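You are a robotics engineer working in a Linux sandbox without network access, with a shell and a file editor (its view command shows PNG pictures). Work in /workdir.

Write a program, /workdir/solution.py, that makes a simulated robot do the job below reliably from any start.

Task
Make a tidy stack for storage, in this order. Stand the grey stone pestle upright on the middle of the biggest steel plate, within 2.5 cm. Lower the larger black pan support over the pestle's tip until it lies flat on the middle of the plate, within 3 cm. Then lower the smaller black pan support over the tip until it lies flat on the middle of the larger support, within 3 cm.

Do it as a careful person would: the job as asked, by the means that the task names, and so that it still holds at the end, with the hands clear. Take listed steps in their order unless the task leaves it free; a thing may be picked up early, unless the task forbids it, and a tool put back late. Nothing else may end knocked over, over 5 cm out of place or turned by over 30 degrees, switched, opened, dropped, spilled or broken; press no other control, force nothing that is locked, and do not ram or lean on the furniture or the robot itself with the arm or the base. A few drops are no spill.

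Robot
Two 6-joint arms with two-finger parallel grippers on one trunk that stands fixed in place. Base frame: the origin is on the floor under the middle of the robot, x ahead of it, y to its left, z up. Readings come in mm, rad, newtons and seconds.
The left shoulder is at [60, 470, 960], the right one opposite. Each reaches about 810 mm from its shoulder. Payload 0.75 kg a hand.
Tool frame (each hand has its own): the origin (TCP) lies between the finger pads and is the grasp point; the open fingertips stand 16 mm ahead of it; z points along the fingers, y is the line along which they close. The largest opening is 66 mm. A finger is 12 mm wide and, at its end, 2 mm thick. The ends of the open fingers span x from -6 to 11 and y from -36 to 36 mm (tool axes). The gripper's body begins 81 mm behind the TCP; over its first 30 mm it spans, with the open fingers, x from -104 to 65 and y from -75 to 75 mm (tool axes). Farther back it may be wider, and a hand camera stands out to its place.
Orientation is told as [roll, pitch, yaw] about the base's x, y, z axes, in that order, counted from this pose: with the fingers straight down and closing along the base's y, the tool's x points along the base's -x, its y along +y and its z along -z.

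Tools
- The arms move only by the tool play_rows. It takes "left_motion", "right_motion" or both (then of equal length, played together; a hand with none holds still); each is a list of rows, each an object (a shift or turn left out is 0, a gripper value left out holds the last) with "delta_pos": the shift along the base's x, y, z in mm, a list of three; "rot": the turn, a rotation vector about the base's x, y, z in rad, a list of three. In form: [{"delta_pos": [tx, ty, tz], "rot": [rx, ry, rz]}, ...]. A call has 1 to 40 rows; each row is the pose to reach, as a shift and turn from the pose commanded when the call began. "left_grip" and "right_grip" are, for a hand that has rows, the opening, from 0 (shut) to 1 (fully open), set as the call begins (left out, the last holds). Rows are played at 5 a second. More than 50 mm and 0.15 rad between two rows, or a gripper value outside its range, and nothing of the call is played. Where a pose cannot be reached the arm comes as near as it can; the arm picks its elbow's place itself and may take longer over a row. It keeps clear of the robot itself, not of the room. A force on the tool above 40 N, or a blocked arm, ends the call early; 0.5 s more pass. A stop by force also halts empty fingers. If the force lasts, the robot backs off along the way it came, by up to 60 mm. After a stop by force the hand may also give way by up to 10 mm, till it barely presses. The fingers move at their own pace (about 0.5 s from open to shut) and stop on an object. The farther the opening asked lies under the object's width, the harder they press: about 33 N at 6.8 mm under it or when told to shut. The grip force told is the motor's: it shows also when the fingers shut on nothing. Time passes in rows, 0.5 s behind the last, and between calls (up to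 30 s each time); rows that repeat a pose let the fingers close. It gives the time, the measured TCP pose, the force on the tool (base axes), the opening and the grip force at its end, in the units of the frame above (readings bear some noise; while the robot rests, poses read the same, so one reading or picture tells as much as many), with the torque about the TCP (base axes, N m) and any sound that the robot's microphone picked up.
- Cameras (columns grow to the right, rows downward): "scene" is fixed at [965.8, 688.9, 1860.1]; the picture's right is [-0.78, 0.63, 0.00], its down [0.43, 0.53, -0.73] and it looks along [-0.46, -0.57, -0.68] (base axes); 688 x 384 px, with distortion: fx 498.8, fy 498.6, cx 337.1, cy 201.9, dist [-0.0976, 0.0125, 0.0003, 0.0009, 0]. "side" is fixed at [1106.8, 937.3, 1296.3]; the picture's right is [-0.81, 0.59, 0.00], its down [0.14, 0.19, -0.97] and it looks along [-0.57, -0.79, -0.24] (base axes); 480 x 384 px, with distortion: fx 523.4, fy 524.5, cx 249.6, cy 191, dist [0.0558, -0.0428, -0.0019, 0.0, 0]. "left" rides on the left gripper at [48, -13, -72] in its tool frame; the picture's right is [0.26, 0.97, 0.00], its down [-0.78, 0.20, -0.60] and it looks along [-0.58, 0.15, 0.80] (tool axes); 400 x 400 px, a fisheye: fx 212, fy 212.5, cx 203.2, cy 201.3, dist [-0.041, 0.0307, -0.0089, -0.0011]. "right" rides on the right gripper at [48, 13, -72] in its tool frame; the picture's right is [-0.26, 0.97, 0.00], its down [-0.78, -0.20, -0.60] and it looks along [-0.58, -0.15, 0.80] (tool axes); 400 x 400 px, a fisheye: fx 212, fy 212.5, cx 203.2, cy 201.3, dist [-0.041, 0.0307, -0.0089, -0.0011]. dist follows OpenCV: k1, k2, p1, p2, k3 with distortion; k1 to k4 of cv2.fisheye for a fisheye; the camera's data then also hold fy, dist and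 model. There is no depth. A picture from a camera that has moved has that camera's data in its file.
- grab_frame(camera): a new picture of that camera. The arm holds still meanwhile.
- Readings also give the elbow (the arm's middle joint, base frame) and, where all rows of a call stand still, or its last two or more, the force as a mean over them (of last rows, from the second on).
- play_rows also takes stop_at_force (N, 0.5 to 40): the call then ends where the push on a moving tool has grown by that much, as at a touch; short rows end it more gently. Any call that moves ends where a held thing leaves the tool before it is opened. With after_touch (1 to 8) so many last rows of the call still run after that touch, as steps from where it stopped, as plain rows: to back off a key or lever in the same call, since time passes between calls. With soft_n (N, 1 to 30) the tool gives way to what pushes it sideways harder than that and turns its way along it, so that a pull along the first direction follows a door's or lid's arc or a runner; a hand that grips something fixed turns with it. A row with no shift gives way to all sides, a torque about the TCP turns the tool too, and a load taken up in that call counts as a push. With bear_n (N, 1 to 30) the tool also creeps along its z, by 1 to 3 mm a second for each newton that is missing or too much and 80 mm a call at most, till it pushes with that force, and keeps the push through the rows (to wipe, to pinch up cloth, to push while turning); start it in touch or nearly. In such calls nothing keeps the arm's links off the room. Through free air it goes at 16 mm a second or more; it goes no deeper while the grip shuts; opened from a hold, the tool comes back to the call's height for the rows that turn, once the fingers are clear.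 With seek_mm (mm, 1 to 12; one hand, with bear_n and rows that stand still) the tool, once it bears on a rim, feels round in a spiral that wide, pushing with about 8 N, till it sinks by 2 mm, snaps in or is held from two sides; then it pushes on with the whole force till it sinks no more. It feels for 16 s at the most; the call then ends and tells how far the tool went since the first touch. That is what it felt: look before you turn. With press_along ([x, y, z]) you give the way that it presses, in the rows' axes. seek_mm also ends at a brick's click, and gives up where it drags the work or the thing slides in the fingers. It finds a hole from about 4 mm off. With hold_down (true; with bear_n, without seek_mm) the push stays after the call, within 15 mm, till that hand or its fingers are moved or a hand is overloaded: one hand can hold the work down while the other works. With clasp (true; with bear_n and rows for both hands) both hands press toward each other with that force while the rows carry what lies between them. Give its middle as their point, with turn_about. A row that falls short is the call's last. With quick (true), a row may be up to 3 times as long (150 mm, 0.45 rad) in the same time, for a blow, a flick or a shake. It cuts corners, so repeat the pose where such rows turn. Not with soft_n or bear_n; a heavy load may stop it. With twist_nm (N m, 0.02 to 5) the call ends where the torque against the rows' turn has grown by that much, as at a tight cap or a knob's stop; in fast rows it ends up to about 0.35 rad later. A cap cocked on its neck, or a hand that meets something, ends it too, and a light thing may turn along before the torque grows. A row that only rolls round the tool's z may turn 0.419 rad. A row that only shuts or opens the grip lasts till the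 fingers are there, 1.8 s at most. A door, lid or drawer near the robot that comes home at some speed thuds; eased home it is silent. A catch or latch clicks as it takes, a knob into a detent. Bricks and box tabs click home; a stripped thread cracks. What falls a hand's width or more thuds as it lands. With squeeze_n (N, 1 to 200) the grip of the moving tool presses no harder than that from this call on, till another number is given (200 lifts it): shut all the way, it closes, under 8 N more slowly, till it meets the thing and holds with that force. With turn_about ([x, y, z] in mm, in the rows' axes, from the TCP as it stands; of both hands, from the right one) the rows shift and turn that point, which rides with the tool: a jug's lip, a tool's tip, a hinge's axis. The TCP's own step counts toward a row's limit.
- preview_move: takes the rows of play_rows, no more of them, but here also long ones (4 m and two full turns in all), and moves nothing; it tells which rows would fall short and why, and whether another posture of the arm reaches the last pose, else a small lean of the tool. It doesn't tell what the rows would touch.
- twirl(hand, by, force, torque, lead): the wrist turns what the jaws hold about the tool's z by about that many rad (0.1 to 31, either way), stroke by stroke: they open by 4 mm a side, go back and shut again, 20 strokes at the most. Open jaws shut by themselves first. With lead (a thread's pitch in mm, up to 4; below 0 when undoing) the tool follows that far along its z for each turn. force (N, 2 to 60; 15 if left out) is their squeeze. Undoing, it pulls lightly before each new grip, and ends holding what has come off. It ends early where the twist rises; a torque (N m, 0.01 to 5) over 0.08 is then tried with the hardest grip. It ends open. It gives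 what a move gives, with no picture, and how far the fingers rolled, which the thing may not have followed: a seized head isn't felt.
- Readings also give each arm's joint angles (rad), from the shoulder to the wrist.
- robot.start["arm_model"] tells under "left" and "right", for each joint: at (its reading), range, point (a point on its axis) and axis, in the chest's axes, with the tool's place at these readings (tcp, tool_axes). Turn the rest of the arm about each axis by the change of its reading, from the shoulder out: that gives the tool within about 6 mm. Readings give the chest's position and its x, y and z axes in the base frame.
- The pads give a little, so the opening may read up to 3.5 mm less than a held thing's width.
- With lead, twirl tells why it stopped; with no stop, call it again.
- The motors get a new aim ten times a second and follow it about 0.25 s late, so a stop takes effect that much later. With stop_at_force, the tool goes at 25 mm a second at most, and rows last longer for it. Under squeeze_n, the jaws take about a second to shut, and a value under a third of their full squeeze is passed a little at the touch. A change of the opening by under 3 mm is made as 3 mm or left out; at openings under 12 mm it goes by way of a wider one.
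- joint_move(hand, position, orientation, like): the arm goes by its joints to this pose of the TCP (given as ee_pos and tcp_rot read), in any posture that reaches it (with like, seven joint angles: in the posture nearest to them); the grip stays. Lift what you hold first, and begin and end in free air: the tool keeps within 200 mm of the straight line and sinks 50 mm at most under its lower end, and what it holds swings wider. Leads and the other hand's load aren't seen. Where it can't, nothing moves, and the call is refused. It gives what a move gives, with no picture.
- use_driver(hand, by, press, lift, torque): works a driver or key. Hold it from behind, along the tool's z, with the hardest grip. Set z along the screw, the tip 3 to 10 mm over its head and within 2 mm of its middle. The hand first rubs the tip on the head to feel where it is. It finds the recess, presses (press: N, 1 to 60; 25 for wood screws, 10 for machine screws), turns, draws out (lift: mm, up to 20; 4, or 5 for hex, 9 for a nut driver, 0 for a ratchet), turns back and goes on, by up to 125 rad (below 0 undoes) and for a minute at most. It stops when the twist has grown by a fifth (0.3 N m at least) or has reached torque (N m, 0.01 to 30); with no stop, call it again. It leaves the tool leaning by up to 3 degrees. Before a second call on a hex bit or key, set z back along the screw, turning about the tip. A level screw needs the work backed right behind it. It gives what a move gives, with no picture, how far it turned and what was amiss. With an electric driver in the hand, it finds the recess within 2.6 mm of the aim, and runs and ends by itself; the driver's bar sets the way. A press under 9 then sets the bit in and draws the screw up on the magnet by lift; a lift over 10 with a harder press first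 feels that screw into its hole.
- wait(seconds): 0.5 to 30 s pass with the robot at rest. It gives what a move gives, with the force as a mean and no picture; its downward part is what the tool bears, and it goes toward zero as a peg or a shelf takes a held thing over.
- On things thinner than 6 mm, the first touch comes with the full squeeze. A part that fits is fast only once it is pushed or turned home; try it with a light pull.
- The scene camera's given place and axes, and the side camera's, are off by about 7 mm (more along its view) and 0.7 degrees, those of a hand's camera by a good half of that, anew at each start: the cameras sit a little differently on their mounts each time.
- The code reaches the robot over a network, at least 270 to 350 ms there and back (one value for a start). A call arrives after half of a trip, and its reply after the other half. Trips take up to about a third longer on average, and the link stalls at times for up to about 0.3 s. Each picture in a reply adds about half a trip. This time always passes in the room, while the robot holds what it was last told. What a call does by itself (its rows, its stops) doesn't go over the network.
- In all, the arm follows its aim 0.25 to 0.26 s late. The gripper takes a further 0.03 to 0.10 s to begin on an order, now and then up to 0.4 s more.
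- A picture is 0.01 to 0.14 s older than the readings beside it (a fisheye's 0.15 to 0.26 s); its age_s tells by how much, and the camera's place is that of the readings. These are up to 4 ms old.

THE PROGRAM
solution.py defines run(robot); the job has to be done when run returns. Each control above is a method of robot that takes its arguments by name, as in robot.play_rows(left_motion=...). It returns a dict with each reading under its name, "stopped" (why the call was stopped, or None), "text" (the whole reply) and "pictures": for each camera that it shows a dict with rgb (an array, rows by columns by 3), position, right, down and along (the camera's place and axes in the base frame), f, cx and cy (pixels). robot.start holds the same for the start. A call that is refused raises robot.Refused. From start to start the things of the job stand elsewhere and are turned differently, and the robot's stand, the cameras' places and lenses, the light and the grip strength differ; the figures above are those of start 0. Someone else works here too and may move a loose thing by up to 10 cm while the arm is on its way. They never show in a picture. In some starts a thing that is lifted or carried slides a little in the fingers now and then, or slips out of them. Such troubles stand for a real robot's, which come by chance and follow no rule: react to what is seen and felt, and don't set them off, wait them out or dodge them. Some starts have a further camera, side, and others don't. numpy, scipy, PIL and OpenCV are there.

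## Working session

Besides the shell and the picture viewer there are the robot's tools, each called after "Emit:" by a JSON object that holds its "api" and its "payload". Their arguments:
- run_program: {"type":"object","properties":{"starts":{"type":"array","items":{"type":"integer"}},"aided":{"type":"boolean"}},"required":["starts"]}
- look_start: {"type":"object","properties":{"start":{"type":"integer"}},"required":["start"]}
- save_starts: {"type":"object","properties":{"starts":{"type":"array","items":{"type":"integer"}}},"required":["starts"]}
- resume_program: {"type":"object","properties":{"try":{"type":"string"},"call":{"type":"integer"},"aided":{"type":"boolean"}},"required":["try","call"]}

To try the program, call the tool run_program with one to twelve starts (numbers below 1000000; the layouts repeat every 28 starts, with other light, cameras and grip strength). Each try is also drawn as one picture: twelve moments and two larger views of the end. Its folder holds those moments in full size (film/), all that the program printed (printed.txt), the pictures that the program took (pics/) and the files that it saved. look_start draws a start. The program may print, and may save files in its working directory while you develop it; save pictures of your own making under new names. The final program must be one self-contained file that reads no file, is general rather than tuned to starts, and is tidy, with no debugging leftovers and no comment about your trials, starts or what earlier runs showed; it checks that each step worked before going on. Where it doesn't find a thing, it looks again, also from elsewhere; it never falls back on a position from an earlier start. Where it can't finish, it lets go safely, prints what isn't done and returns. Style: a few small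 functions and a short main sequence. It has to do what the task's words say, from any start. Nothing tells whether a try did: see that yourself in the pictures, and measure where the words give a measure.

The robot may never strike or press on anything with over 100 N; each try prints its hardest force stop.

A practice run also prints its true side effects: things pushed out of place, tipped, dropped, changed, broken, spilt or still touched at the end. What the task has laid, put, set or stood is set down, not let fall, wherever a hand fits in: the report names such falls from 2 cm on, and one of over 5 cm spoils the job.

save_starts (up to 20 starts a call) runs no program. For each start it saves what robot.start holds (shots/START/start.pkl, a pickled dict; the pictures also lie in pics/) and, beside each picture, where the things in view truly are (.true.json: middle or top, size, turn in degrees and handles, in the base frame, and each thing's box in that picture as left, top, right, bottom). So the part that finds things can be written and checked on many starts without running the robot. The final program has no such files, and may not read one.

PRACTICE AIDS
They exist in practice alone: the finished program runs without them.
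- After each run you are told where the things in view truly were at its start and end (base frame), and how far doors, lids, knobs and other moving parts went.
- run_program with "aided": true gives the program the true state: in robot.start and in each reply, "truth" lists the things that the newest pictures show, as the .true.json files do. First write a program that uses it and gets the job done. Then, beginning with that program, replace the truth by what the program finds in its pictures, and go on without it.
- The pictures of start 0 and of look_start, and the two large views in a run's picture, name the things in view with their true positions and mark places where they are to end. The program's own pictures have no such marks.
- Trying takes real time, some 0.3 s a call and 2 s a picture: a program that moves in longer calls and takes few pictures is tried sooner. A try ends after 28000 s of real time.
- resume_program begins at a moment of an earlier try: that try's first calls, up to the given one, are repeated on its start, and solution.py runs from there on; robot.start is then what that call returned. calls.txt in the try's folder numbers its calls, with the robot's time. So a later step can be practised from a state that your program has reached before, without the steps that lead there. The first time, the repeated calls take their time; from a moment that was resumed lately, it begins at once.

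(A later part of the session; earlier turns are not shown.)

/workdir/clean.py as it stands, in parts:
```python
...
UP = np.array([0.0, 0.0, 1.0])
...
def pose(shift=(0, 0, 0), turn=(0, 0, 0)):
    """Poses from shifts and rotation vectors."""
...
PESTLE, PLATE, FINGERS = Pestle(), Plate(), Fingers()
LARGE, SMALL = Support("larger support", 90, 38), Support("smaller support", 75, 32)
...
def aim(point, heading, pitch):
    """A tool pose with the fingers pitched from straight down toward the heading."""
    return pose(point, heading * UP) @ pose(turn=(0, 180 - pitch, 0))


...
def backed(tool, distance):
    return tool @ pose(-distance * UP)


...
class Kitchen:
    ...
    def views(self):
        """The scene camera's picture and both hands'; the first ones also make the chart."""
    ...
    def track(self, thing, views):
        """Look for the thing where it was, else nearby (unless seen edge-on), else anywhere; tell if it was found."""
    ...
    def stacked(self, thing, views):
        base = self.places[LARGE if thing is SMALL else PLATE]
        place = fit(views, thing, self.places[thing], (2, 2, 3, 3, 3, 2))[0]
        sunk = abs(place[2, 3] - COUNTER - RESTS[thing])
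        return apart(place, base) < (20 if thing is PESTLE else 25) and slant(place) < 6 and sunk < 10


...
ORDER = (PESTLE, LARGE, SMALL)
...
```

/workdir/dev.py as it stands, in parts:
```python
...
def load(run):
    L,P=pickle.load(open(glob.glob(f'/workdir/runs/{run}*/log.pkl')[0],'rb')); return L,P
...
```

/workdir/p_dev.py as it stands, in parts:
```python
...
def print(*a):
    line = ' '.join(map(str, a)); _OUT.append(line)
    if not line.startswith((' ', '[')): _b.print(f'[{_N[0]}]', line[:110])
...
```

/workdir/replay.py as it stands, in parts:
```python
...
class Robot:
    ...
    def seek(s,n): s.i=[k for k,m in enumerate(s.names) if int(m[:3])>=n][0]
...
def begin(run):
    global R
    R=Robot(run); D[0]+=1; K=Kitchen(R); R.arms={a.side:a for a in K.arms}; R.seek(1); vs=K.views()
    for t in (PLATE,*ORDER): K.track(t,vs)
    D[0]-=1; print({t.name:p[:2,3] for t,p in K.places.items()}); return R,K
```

```bash
cd /workdir && cat > rp17.py <<'E'
from replay import *
R,K=begin('026_start70017')
# emulate the places as they were after the last put
K.places[PESTLE]=pose((568,60,864)); K.places[LARGE]=pose((566,60,866),75*UP); K.places[SMALL]=pose((566,60,897.5),-144*UP)
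for n in (156,160,170):
    print('== pics',n)
    R.seek(n); vs=K.views()
    for t in (PLATE,*ORDER): K.track(t,vs)
    if n==170:
        for k in range(4):
            print([ (t.name,K.stacked(t,vs)) for t in ORDER])
E
python3 rp17.py 2>&1 | cut -c1-170; cat runs/026_start70019/printed.txt | head -5; cat runs/026_start70019/pics/042_left.json; ls runs/026_start70019/film
```

```text
   search plate 0.47 [567.4  58.6 858. ]
   search pestle 0.41 [391.3 172.6 858.1]
   search larger 0.44 [ 447.1 -243.3  858.8]
   search smalle 0.46 [428.4 395.9 858.7]
{'plate': array([567.4,  58.6]), 'pestle': array([391.3, 172.6]), 'larger support': array([ 447.1, -243.3]), 'smaller support': array([428.4, 395.9])}
== pics 156
  157_left locate n=22 [ 1.4 -2.2  3.6 -0.2 -0.8 -0.1] z=127
  157_left locate n=0 [0. 0. 0. 0. 0. 0.] z=123
  157_left locate n=0 [0. 0. 0. 0. 0. 0.] z=123
  158_right locate n=658 [-0.  -0.2 -0.1 -0.  -0.1  0.1] z=327
   fit plate 0.42 [566.5  58.  857.4] t0 moved [-0.9 -0.6 -0.6 -0.   0.  -0. ]
   fit pestle 0.31 [565.9  58.5 864.3] t0 moved [-2.1 -1.5  0.3 -0.   0.   0. ]
   fit larger 0.12 [564.   58.7 863.5] t1 moved [-2.  -1.3 -2.5 -1.2  0.4  1. ]
   search larger 0.31 [564.2  58.4 862.4]
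   fit smalle -0.03 [566.1  65.3 899.2] t1 moved [0.1 5.3 1.7 0.9 0.1 3.7]
   search smalle 0.08 [569.6  44.7 862.4]
   search smalle 0.02 [ 728.  -574.3  860.2]
== pics 160
  161_left locate n=0 [0. 0. 0. 0. 0. 0.] z=95
  161_left locate n=0 [0. 0. 0. 0. 0. 0.] z=95
  161_left locate n=0 [0. 0. 0. 0. 0. 0.] z=95
  162_right locate n=656 [-0.  -0.3 -0.1  0.  -0.   0. ] z=327
   fit plate 0.37 [566.8  57.9 856.8] t0 moved [ 0.4 -0.1 -0.5  0.  -0.  -0. ]
   fit pestle 0.33 [566.8  59.  863.7] t0 moved [ 0.9  0.6 -0.6  0.   0.   0. ]
   fit larger 0.29 [563.6  57.4 862.5] t1 moved [-0.6 -1.   0.2 -0.7  0.8  0.1]
   search larger 0.27 [564.   57.7 862.5]
   search larger 0.27 [563.9  57.8 862.6]
   fit smalle -0.01 [574.5  55.5 897.1] t1 moved [ 8.5 -4.5 -0.4  0.9 -0.5  5.7]
   search smalle 0.10 [569.5  44.  862.9]
   search smalle 0.03 [443.4 598.  860.1]
== pics 170
  171_left locate n=576 [-0.4  1.8 -4.7  0.2  0.9  0.2] z=331
  172_right locate n=670 [ 0.   0.3  0.1 -0.   0.   0. ] z=327
   fit plate 0.38 [566.3  57.5 856.7] t0 moved [-0.5 -0.5 -0.1 -0.  -0.   0. ]
   fit pestle 0.42 [565.9  59.1 864. ] t0 moved [-0.9  0.1  0.3 -0.   0.  -0. ]
   fit larger 0.34 [564.7  58.3 863.3] t0 moved [ 1.1  0.9  0.7  0.5 -0.7  0.1]
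   fit smalle 0.12 [563.5  56.7 895.2] t0 moved [-2.5 -3.3 -2.3 -0.1  0.4  9.5]
   search smalle 0.04 [572.5  46.1 862.2]
   search smalle 0.04 [445.  635.5 860.6]
   fit pestle 0.43 [565.   58.1 859.2] t1 moved [-0.9 -1.  -4.9 -0.4  0.4  0.2]
   fit larger 0.34 [564.7  58.3 863.3] t0 moved [-0.   0.   0.   0.1 -0.   0. ]
   fit smalle 0.11 [564.   58.8 895.6] t1 moved [-2.  -1.2 -1.9  0.2  0.4 -1.7]
[('pestle', np.True_), ('larger support', np.True_), ('smaller support', np.True_)]
   fit pestle 0.43 [565.   58.1 859.3] t1 moved [-0.9 -1.  -4.7 -0.4  0.3 -0.1]
   fit larger 0.34 [564.7  58.3 863.3] t0 moved [ 0. -0.  0. -0. -0.  0.]
   fit smalle 0.11 [564.1  58.9 895.6] t0 moved [-1.9 -1.1 -1.9  0.2  0.4 -1.6]
[('pestle', np.True_), ('larger support', np.True_), ('smaller support', np.True_)]
   fit pestle 0.43 [564.8  58.2 859. ] t1 moved [-1.1 -1.  -5.1 -0.4  0.6  0.1]
   fit larger 0.34 [564.7  58.3 863.3] t0 moved [-0. -0.  0.  0. -0. -0.]
   fit smalle 0.11 [564.1  58.9 895.6] t1 moved [-1.9 -1.1 -1.9  0.3  0.4 -1.5]
[('pestle', np.True_), ('larger support', np.True_), ('smaller support', np.True_)]
   fit pestle 0.43 [564.8  58.1 858.9] t1 moved [-1.  -1.  -5.1 -0.4  0.6 -0.2]
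   fit larger 0.34 [564.7  58.3 863.3] t0 moved [ 0. -0.  0.  0. -0. -0.]
   fit smalle 0.11 [564.   58.9 895.6] t1 moved [-2.  -1.1 -1.9  0.3  0.5 -1.6]
[('pestle', np.True_), ('larger support', np.True_), ('smaller support', np.True_)]
Setback: stopped in row 2 (left hand): the force on the tool passed its limit at 40 N (the readings are from after the stop); the commanded pose is now the measured one
Setback: stopped in row 6 (left hand): the force on the tool passed its limit at 40 N (the readings are from after the stop); the commanded pose is now the measured one
Setback: stopped in row 6 (left hand): the force on the tool passed its limit at 40 N (the readings are from after the stop); the commanded pose is now the measured one
Setback: stopped in row 6 (left hand): the force on the tool passed its limit at 40 N (the readings are from after the stop); the commanded pose is now the measured one
Setback: stopped in row 5 (left hand): the force on the tool passed its limit at 40 N (the readings are from after the stop); the commanded pose is now the measured one
{"position": [501.8, 3.4, 972.5], "right": [0.4028, 0.9018, -0.1561], "down": [0.036, 0.1548, 0.9873], "along": [0.9145, -0.4033, 0.0299], "f": 212.0, "cx": 203.2, "cy": 201.3, "fy": 212.5, "dist": [-0.041, 0.0307, -0.0089, -0.0011], "model": "fisheye", "age_s": 0.176}00_0s.png
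01_9s.png
02_43s.png
03_54s.png
04_62s.png
05_69s.png
06_81s.png
07_92s.png
08_105s.png
09_118s.png
10_141s.png
11_149s.png
```

```bash
cd /workdir && python3 - <<'E'
import cv2,numpy as np
r='runs/026_start70017/pics/'
a=cv2.imread(r+'170_scene.png'); b=cv2.imread(r+'171_left.png'); c=cv2.imread(r+'172_right.png')
a=cv2.resize(a[170:370,240:440],(600,600),interpolation=cv2.INTER_CUBIC)
cv2.imwrite('v17.png',np.hstack([a,cv2.resize(b,(600,600)),cv2.resize(c,(600,600))]))
E
sed -n 1,60p runs/027_start70019/log.txt | grep -v locate | cut -c1-230 | tail -32; grep -n "left n=" runs/027_start70019/log.txt | sed -n 12,40p | cut -c1-220
```

```text
      fit pestle r=0.43 at [330.8 211.2 858.8] tilt [ 0. -0.] yaw -0 moved [ 2.9  0.3 -1.4 -0.   0.   0. ]  | true[326.0, 209.0, 936.0] tilt 0 yaw -144.0 err [ 4.8  2.2 -1.2]
[12] t=42.5 left n=8 d=[ 52.5  -1.8 -22.9] r=[-0.1 -2.  -1.5] -> [337.6, 217.3, 971.3] F=[-2.1, -2.3, 6.7] w=66.0 gf=0.0 q=[ 69. -79.  60. 122.]    
      fit pestle r=0.44 at [330.7 211.  861.2] tilt [ 0. -0.] yaw -0 moved [-0.2 -0.2  2.3  0.   0.  -0. ]  | true[326.0, 209.0, 936.0] tilt 0 yaw -144.0 err [4.7 2.  1.2]
[14] t=44.8 left n=2 d=[-0.6 -1.5  3. ] r=[-0.2  0.1 -0.6] -> [337.1, 215.7, 969.1] F=[1.3, -6.8, 0.9] w=66.0 gf=0.0 q=[ 69. -79.  59. 122.]    
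[15] t=46.0 left n=2 d=[-0.1  0.1  5.2] r=[-0.2 -0.4  0.2] -> [337.1, 216.4, 968.5] F=[4.5, -8.4, -3.3] w=66.0 gf=0.0 q=[ 69. -79.  59. 121.]    
[16] t=47.1 left n=2 d=[-0.1 -0.6  5.8] r=[-1.  -0.5  0.5] -> [336.3, 217.6, 971.3] F=[2.2, -0.9, -10.4] w=66.0 gf=0.1 q=[ 69. -79.  59. 121.]    
[17] t=48.3 left n=2 d=[ 0.7 -1.8  3. ] r=[-0.7 -0.2  0.1] -> [337.0, 216.7, 973.9] F=[0.9, -2.2, -9.0] w=66.0 gf=0.0 q=[ 69. -78.  60. 121.]    
      fit pestle r=0.40 at [332.8 211.4 862.1] tilt [ 0. -0.] yaw -0 moved [ 2.2  0.4  0.9  0.   0.  -0. ]  | true[326.0, 209.0, 936.0] tilt 0 yaw -144.0 err [6.8 2.4 2.1]
[19] t=51.1 left n=3 d=[0. 0. 0.] r=[0. 0. 0.] -> [336.9, 216.3, 974.9] F=[2.1, 1.1, -3.0] w=29.2 gf=22.9 q=[ 69. -78.  60. 122.] {'squeeze_n': 200, 'left_grip': 0}   
[20] t=54.1 left n=10 d=[ 0.  0. 75.] r=[0. 0. 0.] -> [337.8, 213.4, 1047.1] F=[-1.8, 4.4, -1.3] w=0.0 gf=16.3 q=[ 69. -71.  64. 105.]  stopped in row 9 (left hand): the held thing left the tool; the commanded pose is now the meas
Setback: stopped in row 9 (left hand): the held thing left the tool; the commanded pose is now the measured one
[21] t=55.5 left n=3 d=[ 0.  0. 40.] r=[0. 0. 0.] -> [338.2, 210.6, 1076.4] F=[0.9, -2.0, -10.3] w=0.0 gf=16.3 q=[ 69. -67.  67.  97.]    
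[22] t=57.3 left n=3 d=[0. 0. 0.] r=[0. 0. 0.] -> [338.4, 211.4, 1078.1] F=[2.8, -2.7, -6.6] w=66.0 gf=0.0 q=[ 69. -67.  67.  97.] {'squeeze_n': 200, 'left_grip': 1}   
[23] t=62.3 left n=21 d=[-7.9 63.3 49.6] r=[ 22.8  46.4 -51. ] -> [329.0, 277.0, 1138.0] F=[-9.5, 3.0, -9.2] w=66.0 gf=0.1 q=[ 34.   3.  90. -19.]    
      fit plate r=0.47 at [573.2 -39.8 854.9] tilt [-0.  0.] yaw -1 moved [ 3.2 -3.1 -1.8  0.  -0.  -0. ]  | true[570.0, -40.0, 872.0] tilt 0 yaw 90.0 err [ 3.2  0.2 -5.1]
      fit pestle r=0.39 at [330.  209.7 860.7] tilt [ 0. -0.] yaw -0 moved [-2.8 -1.7 -1.3 -0.   0.   0. ]  | true[325.0, 208.0, 936.0] tilt 0 yaw -145.0 err [5.  1.7 0.7]
      fit larger support r=0.48 at [ 403.9 -342.3  859.3] tilt [-0.1 -0.2] yaw 160 moved [-0.1 -0.1 -0.   0.2 -0.1  0.2]  | true[402.0, -344.0, 878.0] tilt 0 yaw -64.0 err [ 1.9  1.6 -0.2]
      fit smaller support r=0.46 at [453.7 251.2 858.8] tilt [-0.3  0.2] yaw 135 moved [-0.1  0.1 -0.4 -0.2 -0.3 -0.1]  | true[450.0, 250.0, 878.0] tilt 0 yaw 90.0 err [ 3.6  1.3 -0.7]
      fit pestle r=0.40 at [329.6 209.3 859.4] tilt [0.1 1.2] yaw 0 moved [-0.3 -0.4 -1.4 -1.2  0.1  0.1]  | true[325.0, 208.0, 936.0] tilt 0 yaw -145.0 err [ 4.8  2.9 -0.6]
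      fit larger support r=0.48 at [ 403.9 -342.3  859.3] tilt [-0.1 -0.2] yaw 160 moved [-0.  0.  0.  0.  0.  0.]  | true[402.0, -344.0, 878.0] tilt 0 yaw -64.0 err [ 1.9  1.6 -0.2]
      fit smaller support r=0.46 at [453.7 251.2 858.8] tilt [-0.3  0.2] yaw 135 moved [ 0.  -0.  -0.  -0.1 -0.  -0. ]  | true[450.0, 250.0, 878.0] tilt 0 yaw 90.0 err [ 3.6  1.3 -0.7]
[27] t=74.7 left n=17 d=[-99.6 -61.2 -46. ] r=[-13.4 -23.8  52.2] -> [230.0, 215.1, 1095.0] F=[1.3, 4.0, 0.4] w=66.0 gf=0.0 q=[ 80. -39.  82.  85.]    
      fit pestle r=0.34 at [328.5 210.  860.8] tilt [ 0. -0.] yaw -0 moved [-1.5  0.3  0.1  0.   0.   0. ]  | true[325.0, 208.0, 936.0] tilt 0 yaw -145.0 err [3.5 2.  0.8]
[29] t=79.3 left n=10 d=[  55.8    3.5 -101.1] r=[  2.3 -21.3   2.8] -> [285.3, 219.4, 995.4] F=[-1.2, -1.9, 6.9] w=66.0 gf=0.0 q=[ 79. -68.  69. 117.]    
      fit pestle r=0.45 at [332.9 210.1 860. ] tilt [ 0. -0.] yaw -0 moved [ 4.4  0.2 -0.8 -0.   0.  -0. ]  | true[325.0, 208.0, 936.0] tilt 0 yaw -145.0 err [7.9 2.1 0. ]
[31] t=82.9 left n=8 d=[ 54.   -3.6 -23. ] r=[-0.3 -2.  -1.5] -> [339.0, 216.1, 970.5] F=[-3.4, 1.2, 6.9] w=66.0 gf=0.0 q=[ 69. -79.  59. 122.]    
      fit pestle r=0.41 at [329.6 210.2 861.9] tilt [0. 0.] yaw -0 moved [-3.3  0.1  1.9 -0.   0.   0. ]  | true[325.0, 208.0, 936.0] tilt 0 yaw -145.0 err [4.6 2.2 1.9]
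[33] t=85.1 left n=2 d=[-3.2 -1.4  4.2] r=[-0.2  0.1 -0.3] -> [337.5, 216.3, 969.2] F=[1.2, -3.1, -1.3] w=66.0 gf=0.0 q=[ 69. -79.  59. 122.]    
[34] t=86.3 left n=2 d=[-1.7 -1.6  5.5] r=[-0.6 -0.4 -0.2] -> [335.2, 215.3, 968.4] F=[1.9, -2.2, -8.1] w=66.0 gf=0.0 q=[ 69. -78.  59. 121.]    
[35] t=87.5 left n=2 d=[ 0.6 -0.6  6.3] r=[-1.  -0.6  0.2] -> [335.3, 215.2, 973.3] F=[2.7, -2.1, -8.8] w=66.0 gf=0.1 q=[ 70. -79.  60. 122.]    
      fit pestle r=0.43 at [329.6 210.2 860.7] tilt [0. 0.] yaw -0 moved [ 0.  -0.  -1.2 -0.   0.   0. ]  | true[325.0, 208.0, 936.0] tilt 0 yaw -145.0 err [4.6 2.2 0.7]
[37] t=90.0 left n=3 d=[0. 0. 0.] r=[0. 0. 0.] -> [335.3, 215.0, 974.3] F=[1.9, 0.4, -2.8] w=29.5 gf=23.2 q=[ 70. -79.  60. 122.] {'squeeze_n': 200, 'left_grip': 0}   
35:[22] t=57.3 left n=3 d=[0. 0. 0.] r=[0. 0. 0.] -> [338.4, 211.4, 1078.1] F=[2.8, -2.7, -6.6] w=66.0 gf=0.0 q=[ 69. -67.  67.  97.] {'squeeze_n': 200, 'left_grip': 1}   
36:[23] t=62.3 left n=21 d=[-7.9 63.3 49.6] r=[ 22.8  46.4 -51. ] -> [329.0, 277.0, 1138.0] F=[-9.5, 3.0, -9.2] w=66.0 gf=0.1 q=[ 34.   3.  90. -19.]    
46:[27] t=74.7 left n=17 d=[-99.6 -61.2 -46. ] r=[-13.4 -23.8  52.2] -> [230.0, 215.1, 1095.0] F=[1.3, 4.0, 0.4] w=66.0 gf=0.0 q=[ 80. -39.  82.  85.]    
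49:[29] t=79.3 left n=10 d=[  55.8    3.5 -101.1] r=[  2.3 -21.3   2.8] -> [285.3, 219.4, 995.4] F=[-1.2, -1.9, 6.9] w=66.0 gf=0.0 q=[ 79. -68.  69. 117.]    
52:[31] t=82.9 left n=8 d=[ 54.   -3.6 -23. ] r=[-0.3 -2.  -1.5] -> [339.0, 216.1, 970.5] F=[-3.4, 1.2, 6.9] w=66.0 gf=0.0 q=[ 69. -79.  59. 122.]    
55:[33] t=85.1 left n=2 d=[-3.2 -1.4  4.2] r=[-0.2  0.1 -0.3] -> [337.5, 216.3, 969.2] F=[1.2, -3.1, -1.3] w=66.0 gf=0.0 q=[ 69. -79.  59. 122.]    
56:[34] t=86.3 left n=2 d=[-1.7 -1.6  5.5] r=[-0.6 -0.4 -0.2] -> [335.2, 215.3, 968.4] F=[1.9, -2.2, -8.1] w=66.0 gf=0.0 q=[ 69. -78.  59. 121.]    
57:[35] t=87.5 left n=2 d=[ 0.6 -0.6  6.3] r=[-1.  -0.6  0.2] -> [335.3, 215.2, 973.3] F=[2.7, -2.1, -8.8] w=66.0 gf=0.1 q=[ 70. -79.  60. 122.]    
60:[37] t=90.0 left n=3 d=[0. 0. 0.] r=[0. 0. 0.] -> [335.3, 215.0, 974.3] F=[1.9, 0.4, -2.8] w=29.5 gf=23.2 q=[ 70. -79.  60. 122.] {'squeeze_n': 200, 'left_grip': 0}   
61:[38] t=92.6 left n=9 d=[ 0.  0. 75.] r=[0. 0. 0.] -> [335.8, 211.2, 1042.3] F=[2.1, -0.6, -13.6] w=29.5 gf=23.0 q=[ 70. -70.  64. 105.]    
69:[42] t=101.9 left n=20 d=[ 145.8 -172.9  -21.6] r=[ -0.2  -0.4 -34.8] -> [480.4, 40.7, 1025.4] F=[-9.5, 11.6, -1.0] w=29.5 gf=22.9 q=[ 51. -67.  17.  75.]    
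78:[46] t=110.1 left n=12 d=[103.3 -72.2 -11.2] r=[ 5.7  3.4 -0.5] -> [583.0, -33.0, 1009.0] F=[-24.8, 26.6, -8.5] w=29.5 gf=23.0 q=[ 47. -21.  37.  23.]    
86:[50] t=116.4 left n=5 d=[ -5.2  -0.  -27.2] r=[ 1.2 -0.2 -0.6] -> [580.8, -31.1, 985.5] F=[5.3, -4.9, 3.0] w=29.5 gf=23.3 q=[ 47. -25.  33.  26.]    
87:[51] t=117.6 left n=2 d=[-3.  -1.9 -3.7] r=[ 0.3  0.4 -0.5] -> [578.1, -32.5, 981.7] F=[3.9, -4.8, 2.4] w=29.5 gf=22.9 q=[ 48. -24.  33.  25.]    
95:[55] t=123.7 left n=4 d=[  3.    2.7 -16.5] r=[-2.1  1.1 -0.4] -> [578.7, -32.5, 967.0] F=[2.0, -4.5, 2.5] w=29.5 gf=23.0 q=[ 47. -22.  29.  25.]    
96:[56] t=124.9 left n=2 d=[ 2.4  2.7 -1.8] r=[-0.   0.   0.3] -> [580.4, -29.4, 962.9] F=[2.7, -5.5, 2.9] w=29.5 gf=23.3 q=[ 47. -22.  28.  25.]    
97:[57] t=127.3 left n=3 d=[0. 0. 0.] r=[0. 0. 0.] -> [580.0, -29.6, 961.8] F=[-5.8, 6.0, -2.3] w=66.0 gf=0.0 q=[ 47. -22.  28.  25.] {'squeeze_n': 200, 'left_grip': 1}   
98:[58] t=130.1 left n=10 d=[-26.1  20.9  71.9] r=[0. 0. 0.] -> [560.4, -10.4, 1016.0] F=[20.4, -22.0, 0.1] w=66.0 gf=0.0 q=[ 47. -19.  33.  23.]    
99:[59] t=131.9 left n=5 d=[ 0.   0.  80.6] r=[0. 0. 0.] -> [559.5, -10.2, 1110.2] F=[-14.0, 14.2, -10.3] w=66.0 gf=0.0 q=[ 47. -14.  51.  15.]    
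100:[60] t=136.3 left n=18 d=[-228.3  287.3    6.4] r=[ 34.4  31.2 -16.8] -> [331.6, 273.8, 1131.0] F=[12.2, -8.3, 7.5] w=66.0 gf=0.1 q=[ 36.   0.  91. -19.]    
181:[118] t=254.2 left n=29 d=[  18.1 -123.7  -74.2] r=[ -7.2 -32.6  96.4] -> [345.4, 155.2, 1059.6] F=[-7.8, 16.9, -6.7] w=66.0 gf=0.1 q=[ 65. -38. 101. 106.]    
184:[120] t=258.5 left n=10 d=[  59.5   52.9 -105.7] r=[ 17.4 -16.3   3.3] -> [404.2, 206.6, 959.0] F=[-0.1, -2.9, 6.8] w=66.0 gf=0.0 q=[ 61. -58.  92. 125.]    
187:[122] t=261.9 left n=8 d=[ 17.1  13.9 -56.3] r=[ 1.  -0.4 -1.6] -> [421.5, 220.0, 902.6] F=[1.4, -3.5, 6.2] w=66.0 gf=0.1 q=[ 58. -61.  85. 131.]    
190:[124] t=266.6 left n=7 d=[0. 0. 0.] r=[0. 0. 0.] -> [421.8, 220.8, 900.3] F=[1.0, -3.5, 4.7] w=9.8 gf=14.2 q=[ 58. -62.  85. 131.] {'squeeze_n': 18, 'left_grip': 0}   
191:[125] t=269.4 left n=12 d=[ 24.9  24.6 115. ] r=[0. 0. 0.] -> [437.7, 239.1, 963.9] F=[-0.1, 0.7, 0.9] w=0.0 gf=16.0 q=[ 55. -63.  88. 120.]  stopped in row 8 (left hand): the held thing left the tool; the commanded 
193:[126] t=270.8 left n=3 d=[ 0.  0. 40.] r=[0. 0. 0.] -> [437.6, 239.0, 991.2] F=[0.5, 0.2, -9.4] w=0.0 gf=16.0 q=[ 55. -63.  90. 115.]    
194:[127] t=272.6 left n=3 d=[0. 0. 0.] r=[0. 0. 0.] -> [437.3, 239.0, 992.3] F=[1.6, -0.8, -7.9] w=66.0 gf=0.0 q=[ 55. -62.  91. 115.] {'squeeze_n': 200, 'left_grip': 1}   
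195:[128] t=275.4 left n=10 d=[-24.7 -25.6  68.3] r=[0. 0. 0.] -> [415.3, 211.0, 1058.0] F=[2.3, 0.1, -8.5] w=66.0 gf=0.0 q=[ 59. -62. 100. 106.]    
196:[129] t=277.0 left n=4 d=[ 0.   0.  51.5] r=[0. 0. 0.] -> [416.9, 207.6, 1108.9] F=[0.7, 0.3, -9.8] w=66.0 gf=0.1 q=[ 59. -63. 104.  98.]    
```

View /workdir/v17.png

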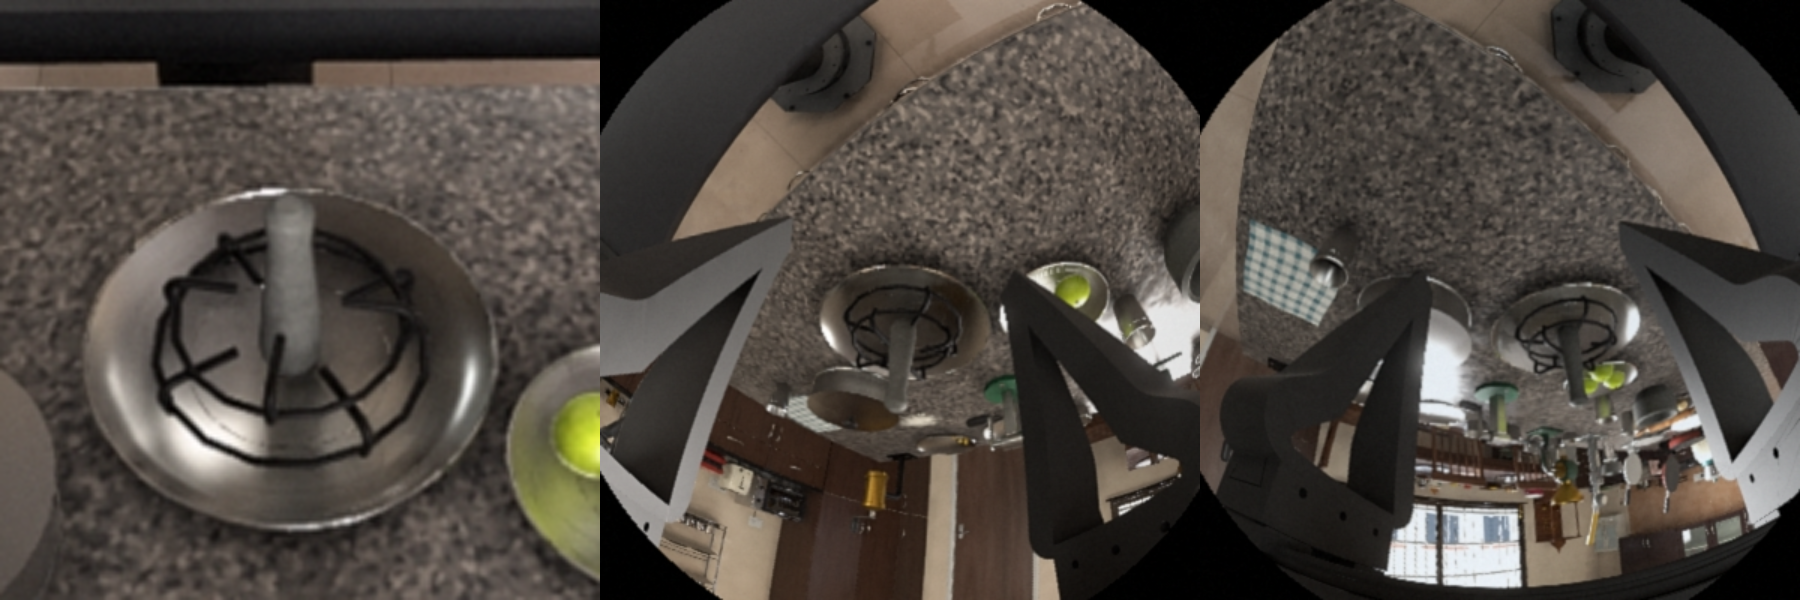

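```bash
cd /workdir && cat pl.py; cat > fr.py <<'E'
import glob,pickle,numpy as np
from clean import *
rows=[]
for f in sorted(glob.glob('runs/0[12]*/log.pkl')):
    try: L,_=pickle.load(open(f,'rb'))
    except Exception as e: continue
    for e in L:
        if e[0]=='call' and e[2]=='play_rows':
            kw,rep=e[3],e[4]
            for h,s in(('left',1),('right',-1)):
                if h+'_motion' in kw:
                    T=pose(rep[h+'_ee_pos'],Rotation.from_euler('xyz',rep[h+'_tcp_rot']).as_rotvec(degrees=True))@aim((0,0,0),0,0)
                    r=norm(backed(T,200)[:3,3]-[60,470*s,960])
                    w=rep[h+'_width']
                    rows.append((r,norm(rep[h+'_contact_force']),0 if w>60 or w<3 else 1 if w>18 else 2,np.degrees(rep[h+'_joint angles'][3]),f[5:-8],e[1],rep['stopped']))
    del L,_
pickle.dump(rows,open('fr.pkl','wb'))
A=np.array([r[:4] for r in rows])
for kind in (0,1,2):
    print('kind',kind)
    for lo in range(440,600,10):
        m=(A[:,2]==kind)&(A[:,0]>=lo)&(A[:,0]<lo+10)
        if m.any(): print(' ',lo,m.sum(),'mean %.1f p95 %.1f max %.1f  q4 %.0f'%(A[m,1].mean(),np.percentile(A[m,1],95),A[m,1].max(),A[m,3].mean()))
print([ (round(r[0]),round(r[1]),r[2],r[4],r[5]) for r in rows if r[1]>29])
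print([ (round(r[0]),round(r[1]),r[2],r[4],r[5]) for r in rows if r[6] and 'force' in r[6]])
E
python3 fr.py
```

```text
import sys; from dev import *; from clean import *
import types
NM={'stone pestle': PESTLE, 'steel dinner plate': PLATE, 'middle pan support': LARGE, 'near pan support': SMALL}
CL=[(600,-390,32,70),(700,-230,104,89),(660,235,90,40),(650,490,68,86)]
def mkarm(side):
    a=Arm.__new__(Arm); a.side=side; a.sign=1 if side=='left' else -1; a.shoulder=np.array([60,470*a.sign,960]); return a
def wr(arm,tool):
    wrist = backed(tool, 200)[:3, 3] - arm.shoulder; reach = norm(wrist)
    slope = np.degrees(np.arcsin(wrist[2] / reach) - np.arccos(min(reach / 606, 1)))
    down, side, al = tool[:3, 2] @ aim(wrist, bearing(wrist), 90 + slope)[:3, :3]
    return reach, np.degrees(np.arctan2(side,down)), np.degrees(np.arccos(al))
def clut(tool):
    c=carry(tool,np.vstack([HAND,[[0,40,0],[0,-40,0]]])); return min(np.maximum(np.hypot(c[:,0]-x,c[:,1]-y)-r,c[:,2]-860-h).min() for x,y,r,h in CL)
rng=np.random.default_rng(1); J=float(sys.argv[1])
for s in range(int(sys.argv[2]),28,2):
    T=truth(s); k=types.SimpleNamespace(arms=[mkarm('left'),mkarm('right')],places={})
    for n,sh in NM.items():
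        c=np.array(T[n]['centre'][:2])+(J*level(rng.uniform(0,360))[:2] if sh is not PLATE else 0)
        k.places[sh]=pose((*c,860),(T[n]['yaw']+45)*UP)
    out=f'{s:2d}'
    for th in ORDER:
        arm,grip,goal=plan(k,th,0); t=k.places[th]@grip; e=goal@grip; D=route(th,goal,grip); ab=D[-3] if th is PESTLE else D[2]; e=min(D,key=lambda t:wr(arm,t)[2]); F=aloft(th,k.places[th],grip); A=nudge(F,np.outer(np.linspace(0,1,30),between(F,D[0]))); sm=max(map(arm.strain,[t,*A,*D])); mb=min(wr(arm,x)[2] for x in A)
        a=wr(arm,t); b=wr(arm,e); c=wr(arm,ab)
        out+=f" |{arm.side[0]} h{bearing(t[:3,2]):4.0f} r{a[0]:3.0f} {a[2]:3.0f} {min(99,clut(t)):2.0f}>h{bearing(e[:3,2]):3.0f} j{b[1]:4.0f},{b[2]:2.0f} r{c[0]:3.0f} b{mb:2.0f} s{sm:3.1f}"
        k.places[th]=goal
    print(out)
kind 0
  440 89 mean 12.0 p95 18.4 max 21.5  q4 96
  450 80 mean 12.6 p95 18.0 max 20.2  q4 94
  460 345 mean 13.8 p95 18.9 max 21.9  q4 91
  470 190 mean 13.0 p95 18.5 max 21.4  q4 88
  480 166 mean 13.0 p95 20.3 max 34.6  q4 85
  490 106 mean 14.0 p95 22.3 max 23.1  q4 82
  500 60 mean 10.9 p95 20.6 max 24.4  q4 78
  510 91 mean 12.4 p95 23.0 max 33.5  q4 75
  520 61 mean 13.5 p95 23.4 max 25.7  q4 71
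  530 62 mean 10.1 p95 22.6 max 25.4  q4 67
  540 48 mean 11.3 p95 23.9 max 25.7  q4 63
  550 41 mean 12.5 p95 22.7 max 29.3  q4 58
  560 22 mean 9.8 p95 25.4 max 30.0  q4 54
  570 9 mean 18.7 p95 31.8 max 32.7  q4 49
  580 3 mean 21.2 p95 32.5 max 34.3  q4 41
  590 1 mean 22.4 p95 22.4 max 22.4  q4 34
kind 1
  440 38 mean 12.0 p95 19.3 max 21.7  q4 97
  450 17 mean 12.9 p95 18.8 max 21.1  q4 94
  460 14 mean 13.0 p95 16.8 max 17.1  q4 91
  470 12 mean 10.9 p95 18.1 max 19.8  q4 88
  480 22 mean 12.5 p95 19.7 max 29.7  q4 85
  490 19 mean 8.5 p95 14.2 max 18.5  q4 82
  500 20 mean 8.0 p95 21.7 max 22.6  q4 78
  510 68 mean 12.1 p95 24.6 max 35.9  q4 75
  520 66 mean 13.7 p95 25.6 max 33.5  q4 71
  530 92 mean 12.7 p95 26.7 max 28.5  q4 67
  540 50 mean 15.5 p95 27.6 max 29.7  q4 63
  550 49 mean 17.5 p95 31.4 max 34.5  q4 58
  560 33 mean 16.1 p95 31.5 max 32.4  q4 53
  570 28 mean 16.9 p95 34.9 max 35.9  q4 48
  580 18 mean 25.7 p95 35.8 max 37.3  q4 41
  590 13 mean 25.4 p95 39.0 max 40.0  q4 33
kind 2
  440 78 mean 13.6 p95 20.9 max 22.4  q4 97
  450 82 mean 14.3 p95 21.4 max 23.3  q4 94
  460 93 mean 12.4 p95 21.8 max 23.2  q4 91
  470 141 mean 9.8 p95 20.3 max 23.1  q4 88
  480 168 mean 12.3 p95 21.3 max 26.3  q4 85
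  490 136 mean 10.6 p95 22.1 max 23.4  q4 81
  500 169 mean 9.7 p95 22.0 max 24.8  q4 78
  510 125 mean 13.2 p95 23.7 max 24.8  q4 75
  520 130 mean 13.9 p95 25.0 max 26.8  q4 71
  530 61 mean 17.0 p95 27.8 max 28.9  q4 67
  540 65 mean 17.2 p95 28.5 max 37.9  q4 64
  550 26 mean 24.3 p95 31.6 max 31.8  q4 59
  560 10 mean 19.9 p95 30.0 max 30.4  q4 54
  570 1 mean 18.6 p95 18.6 max 18.6  q4 49
  580 3 mean 17.9 p95 24.1 max 25.0  q4 44
[(525, 33, 1, '011_start0', 89), (589, 32, 1, '011_start0', 100), (578, 29, 1, '011_start0', 161), (517, 36, 1, '011_start0', 173), (517, 34, 0, '011_start0', 175), (594, 33, 1, '011_start0', 201), (573, 31, 1, '011_start0', 224), (558, 29, 1, '011_start0', 228), (566, 30, 2, '011_start0', 259), (549, 38, 2, '011_start0', 263), (550, 34, 1, '011_start0', 264), (582, 33, 1, '011_start0', 271), (587, 30, 1, '011_start0', 288), (587, 31, 1, '011_start0', 289), (590, 29, 1, '011_start0', 297), (592, 30, 1, '011_start0', 298), (576, 33, 1, '011_start0', 302), (486, 35, 0, '011_start0', 433), (487, 30, 1, '011_start0', 434), (561, 31, 1, '014_start0', 22), (566, 32, 1, '014_start0', 26), (564, 29, 1, '015_start1', 25), (558, 30, 2, '015_start2', 111), (551, 29, 1, '015_start3', 24), (560, 31, 1, '015_start3', 29), (581, 36, 1, '015_start5', 46), (590, 38, 1, '015_start5', 51), (591, 34, 1, '015_start5', 53), (593, 40, 1, '015_start5', 59), (585, 33, 1, '015_start5', 60), (556, 32, 1, '015_start6', 29), (568, 32, 1, '016_start18', 27), (571, 33, 1, '016_start18', 33), (562, 31, 1, '016_start18', 40), (558, 31, 1, '016_start19', 26), (579, 36, 1, '016_start19', 30), (548, 29, 2, '016_start22', 72), (547, 30, 2, '016_start22', 108), (558, 32, 1, '016_start5', 27), (559, 29, 1, '016_start5', 28), (550, 29, 1, '018_start15', 32), (572, 33, 1, '018_start19',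 24), (553, 30, 2, '018_start27', 72), (577, 33, 0, '021_start129', 48), (584, 34, 0, '021_start129', 63), (552, 31, 2, '021_start129', 85), (557, 32, 2, '021_start129', 86), (578, 36, 1, '021_start19', 25), (557, 29, 0, '021_start19', 36), (548, 30, 1, '022_start9', 66), (577, 34, 1, '025_start18', 31), (556, 30, 1, '025_start5', 26), (572, 30, 0, '027_start70017', 43), (556, 32, 2, '027_start70017', 65), (561, 30, 2, '027_start70017', 66), (586, 37, 1, '027_start70019', 46), (561, 30, 0, '027_start70019', 58)]
[(379, 1, 0, '010_start0', 173), (524, 7, 1, '011_start0', 90), (538, 8, 1, '011_start0', 108), (510, 4, 1, '011_start0', 150), (573, 2, 1, '015_start5', 58), (585, 33, 1, '015_start5', 60)]
```

```bash
cd /workdir && cat > solution.py <<'E'
def run(robot):
    s = robot.start
    for k in ("text",):
        print(s[k][:1500])
E
```

```text
(no output)
```

Emit:
{"api": "resume_program", "payload": {"try": "026_start70019", "call": 36, "aided": true}}

```text
start 70019: the program ran to its end; ended at 81 s after 0 calls; force stops 1, the hardest at 40 N; side effects: pestle is still touched; picture: runs/028_start70019/film.png
truly, at the start (base frame, mm): stone pestle middle [326.0, 209.0, 936.0], turned -144.0 degrees; steel dinner plate middle [570.0, -40.0, 872.0], turned 90.0 degrees; middle pan support middle [402.0, -344.0, 878.0], turned -64.0 degrees; near pan support middle [450.0, 250.0, 878.0], turned 90.0 degrees; fourth top prep drawer middle [440.0, 115.0, 717.0], slid to 0.0 (shut 0.0, open 290.0); sweet lime half middle [635.0, 155.0, 878.0], turned -90.0 degrees
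truly, at the end (base frame, mm): stone pestle middle [573.0, -38.0, 953.0], turned 179.0 degrees; steel dinner plate middle [570.0, -40.0, 872.0], turned 90.0 degrees; middle pan support middle [402.0, -344.0, 878.0], turned -64.0 degrees; near pan support middle [450.0, 250.0, 878.0], turned 90.0 degrees; sweet lime half middle [635.0, 155.0, 878.0], turned -90.0 degrees; fruit plate middle [660.0, 185.0, 869.0], turned -90.0 degrees; sweet lime half middle [700.0, 180.0, 878.0], turned -90.0 degrees; spice box lid middle [700.0, -280.0, 932.0], turned -90.0 degrees; sweet lime half middle [645.0, 220.0, 878.0], turned -90.0 degrees; round spice box middle [700.0, -280.0, 888.0], turned -90.0 degrees; coconut scraper crank middle [860.0, 73.0, 970.0], turned to 0.0 degrees (shut 0.0, open 360.0); fourth top prep drawer middle [440.0, 115.0, 717.0], slid to 0.0 (shut 0.0, open 290.0); coffee bean tumbler middle [740.0, 300.0, 898.0], turned -90.0 degrees; mustard seed tumbler middle [600.0, -440.0, 895.0], turned -90.0 degrees; fifth top prep drawer middle [440.0, -355.0, 717.0], slid to 0.0 (shut 0.0, open 290.0)
truly, parts that move: fourth top prep drawer slides from 0 (shut) to 290 (open) mm: 0 at the start, 0 to 0 on the way, 0 at the end; fifth top prep drawer slides from 0 (shut) to 290 (open) mm: 0 at the start, 0 to 0 on the way, 0 at the end; coconut scraper crank turns from 0 (shut) to 360 (open) degrees: 0 at the start, 0 to 0 on the way, 0 at the end
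time_s: 80.8
left_ee_pos: [582.3, -31.6, 971.2]
left_tcp_rot: [0.103, -0.965, -0.649]
left_contact_force: [-19.4, 22.3, -6.9]
left_ft_torque: [-0.2, -0.25, -0.15]
left_width: 29.4
left_grasp_force: 22.7
left_joint angles: [0.834, 0.864, 0.0, 0.791, -0.469, 0.593, 0.506]
left_elbow: [239.0, 272.0, 1109.0]
right_ee_pos: [321.5, -270.2, 1121.9]
right_tcp_rot: [0.024, -0.164, 0.955]
right_contact_force: [-0.1, 0.4, 1.7]
right_ft_torque: [-0.24, 0.33, -0.01]
right_width: 66.0
right_grasp_force: 0.1
right_joint angles: [0.604, -0.182, 0.0, 1.574, 0.079, 1.602, -0.346]
right_elbow: [64.1, -467.0, 1266.1]
left joints allow a turn about the tool's z of: [3.491, -2.443]
chest position: [0.2, -0.0, 959.9]
chest axes: [[1.0, 0.0, -0.0001], [0.0, 1.0, 0.0], [0.0001, 0.0, 1.0]]
stops so far: 1, the hardest at 40 N
stopped in row 2 (left hand): the force on the tool passed its limit at 40 N (the readings are from after the stop); the commanded pose is now the measured one
```

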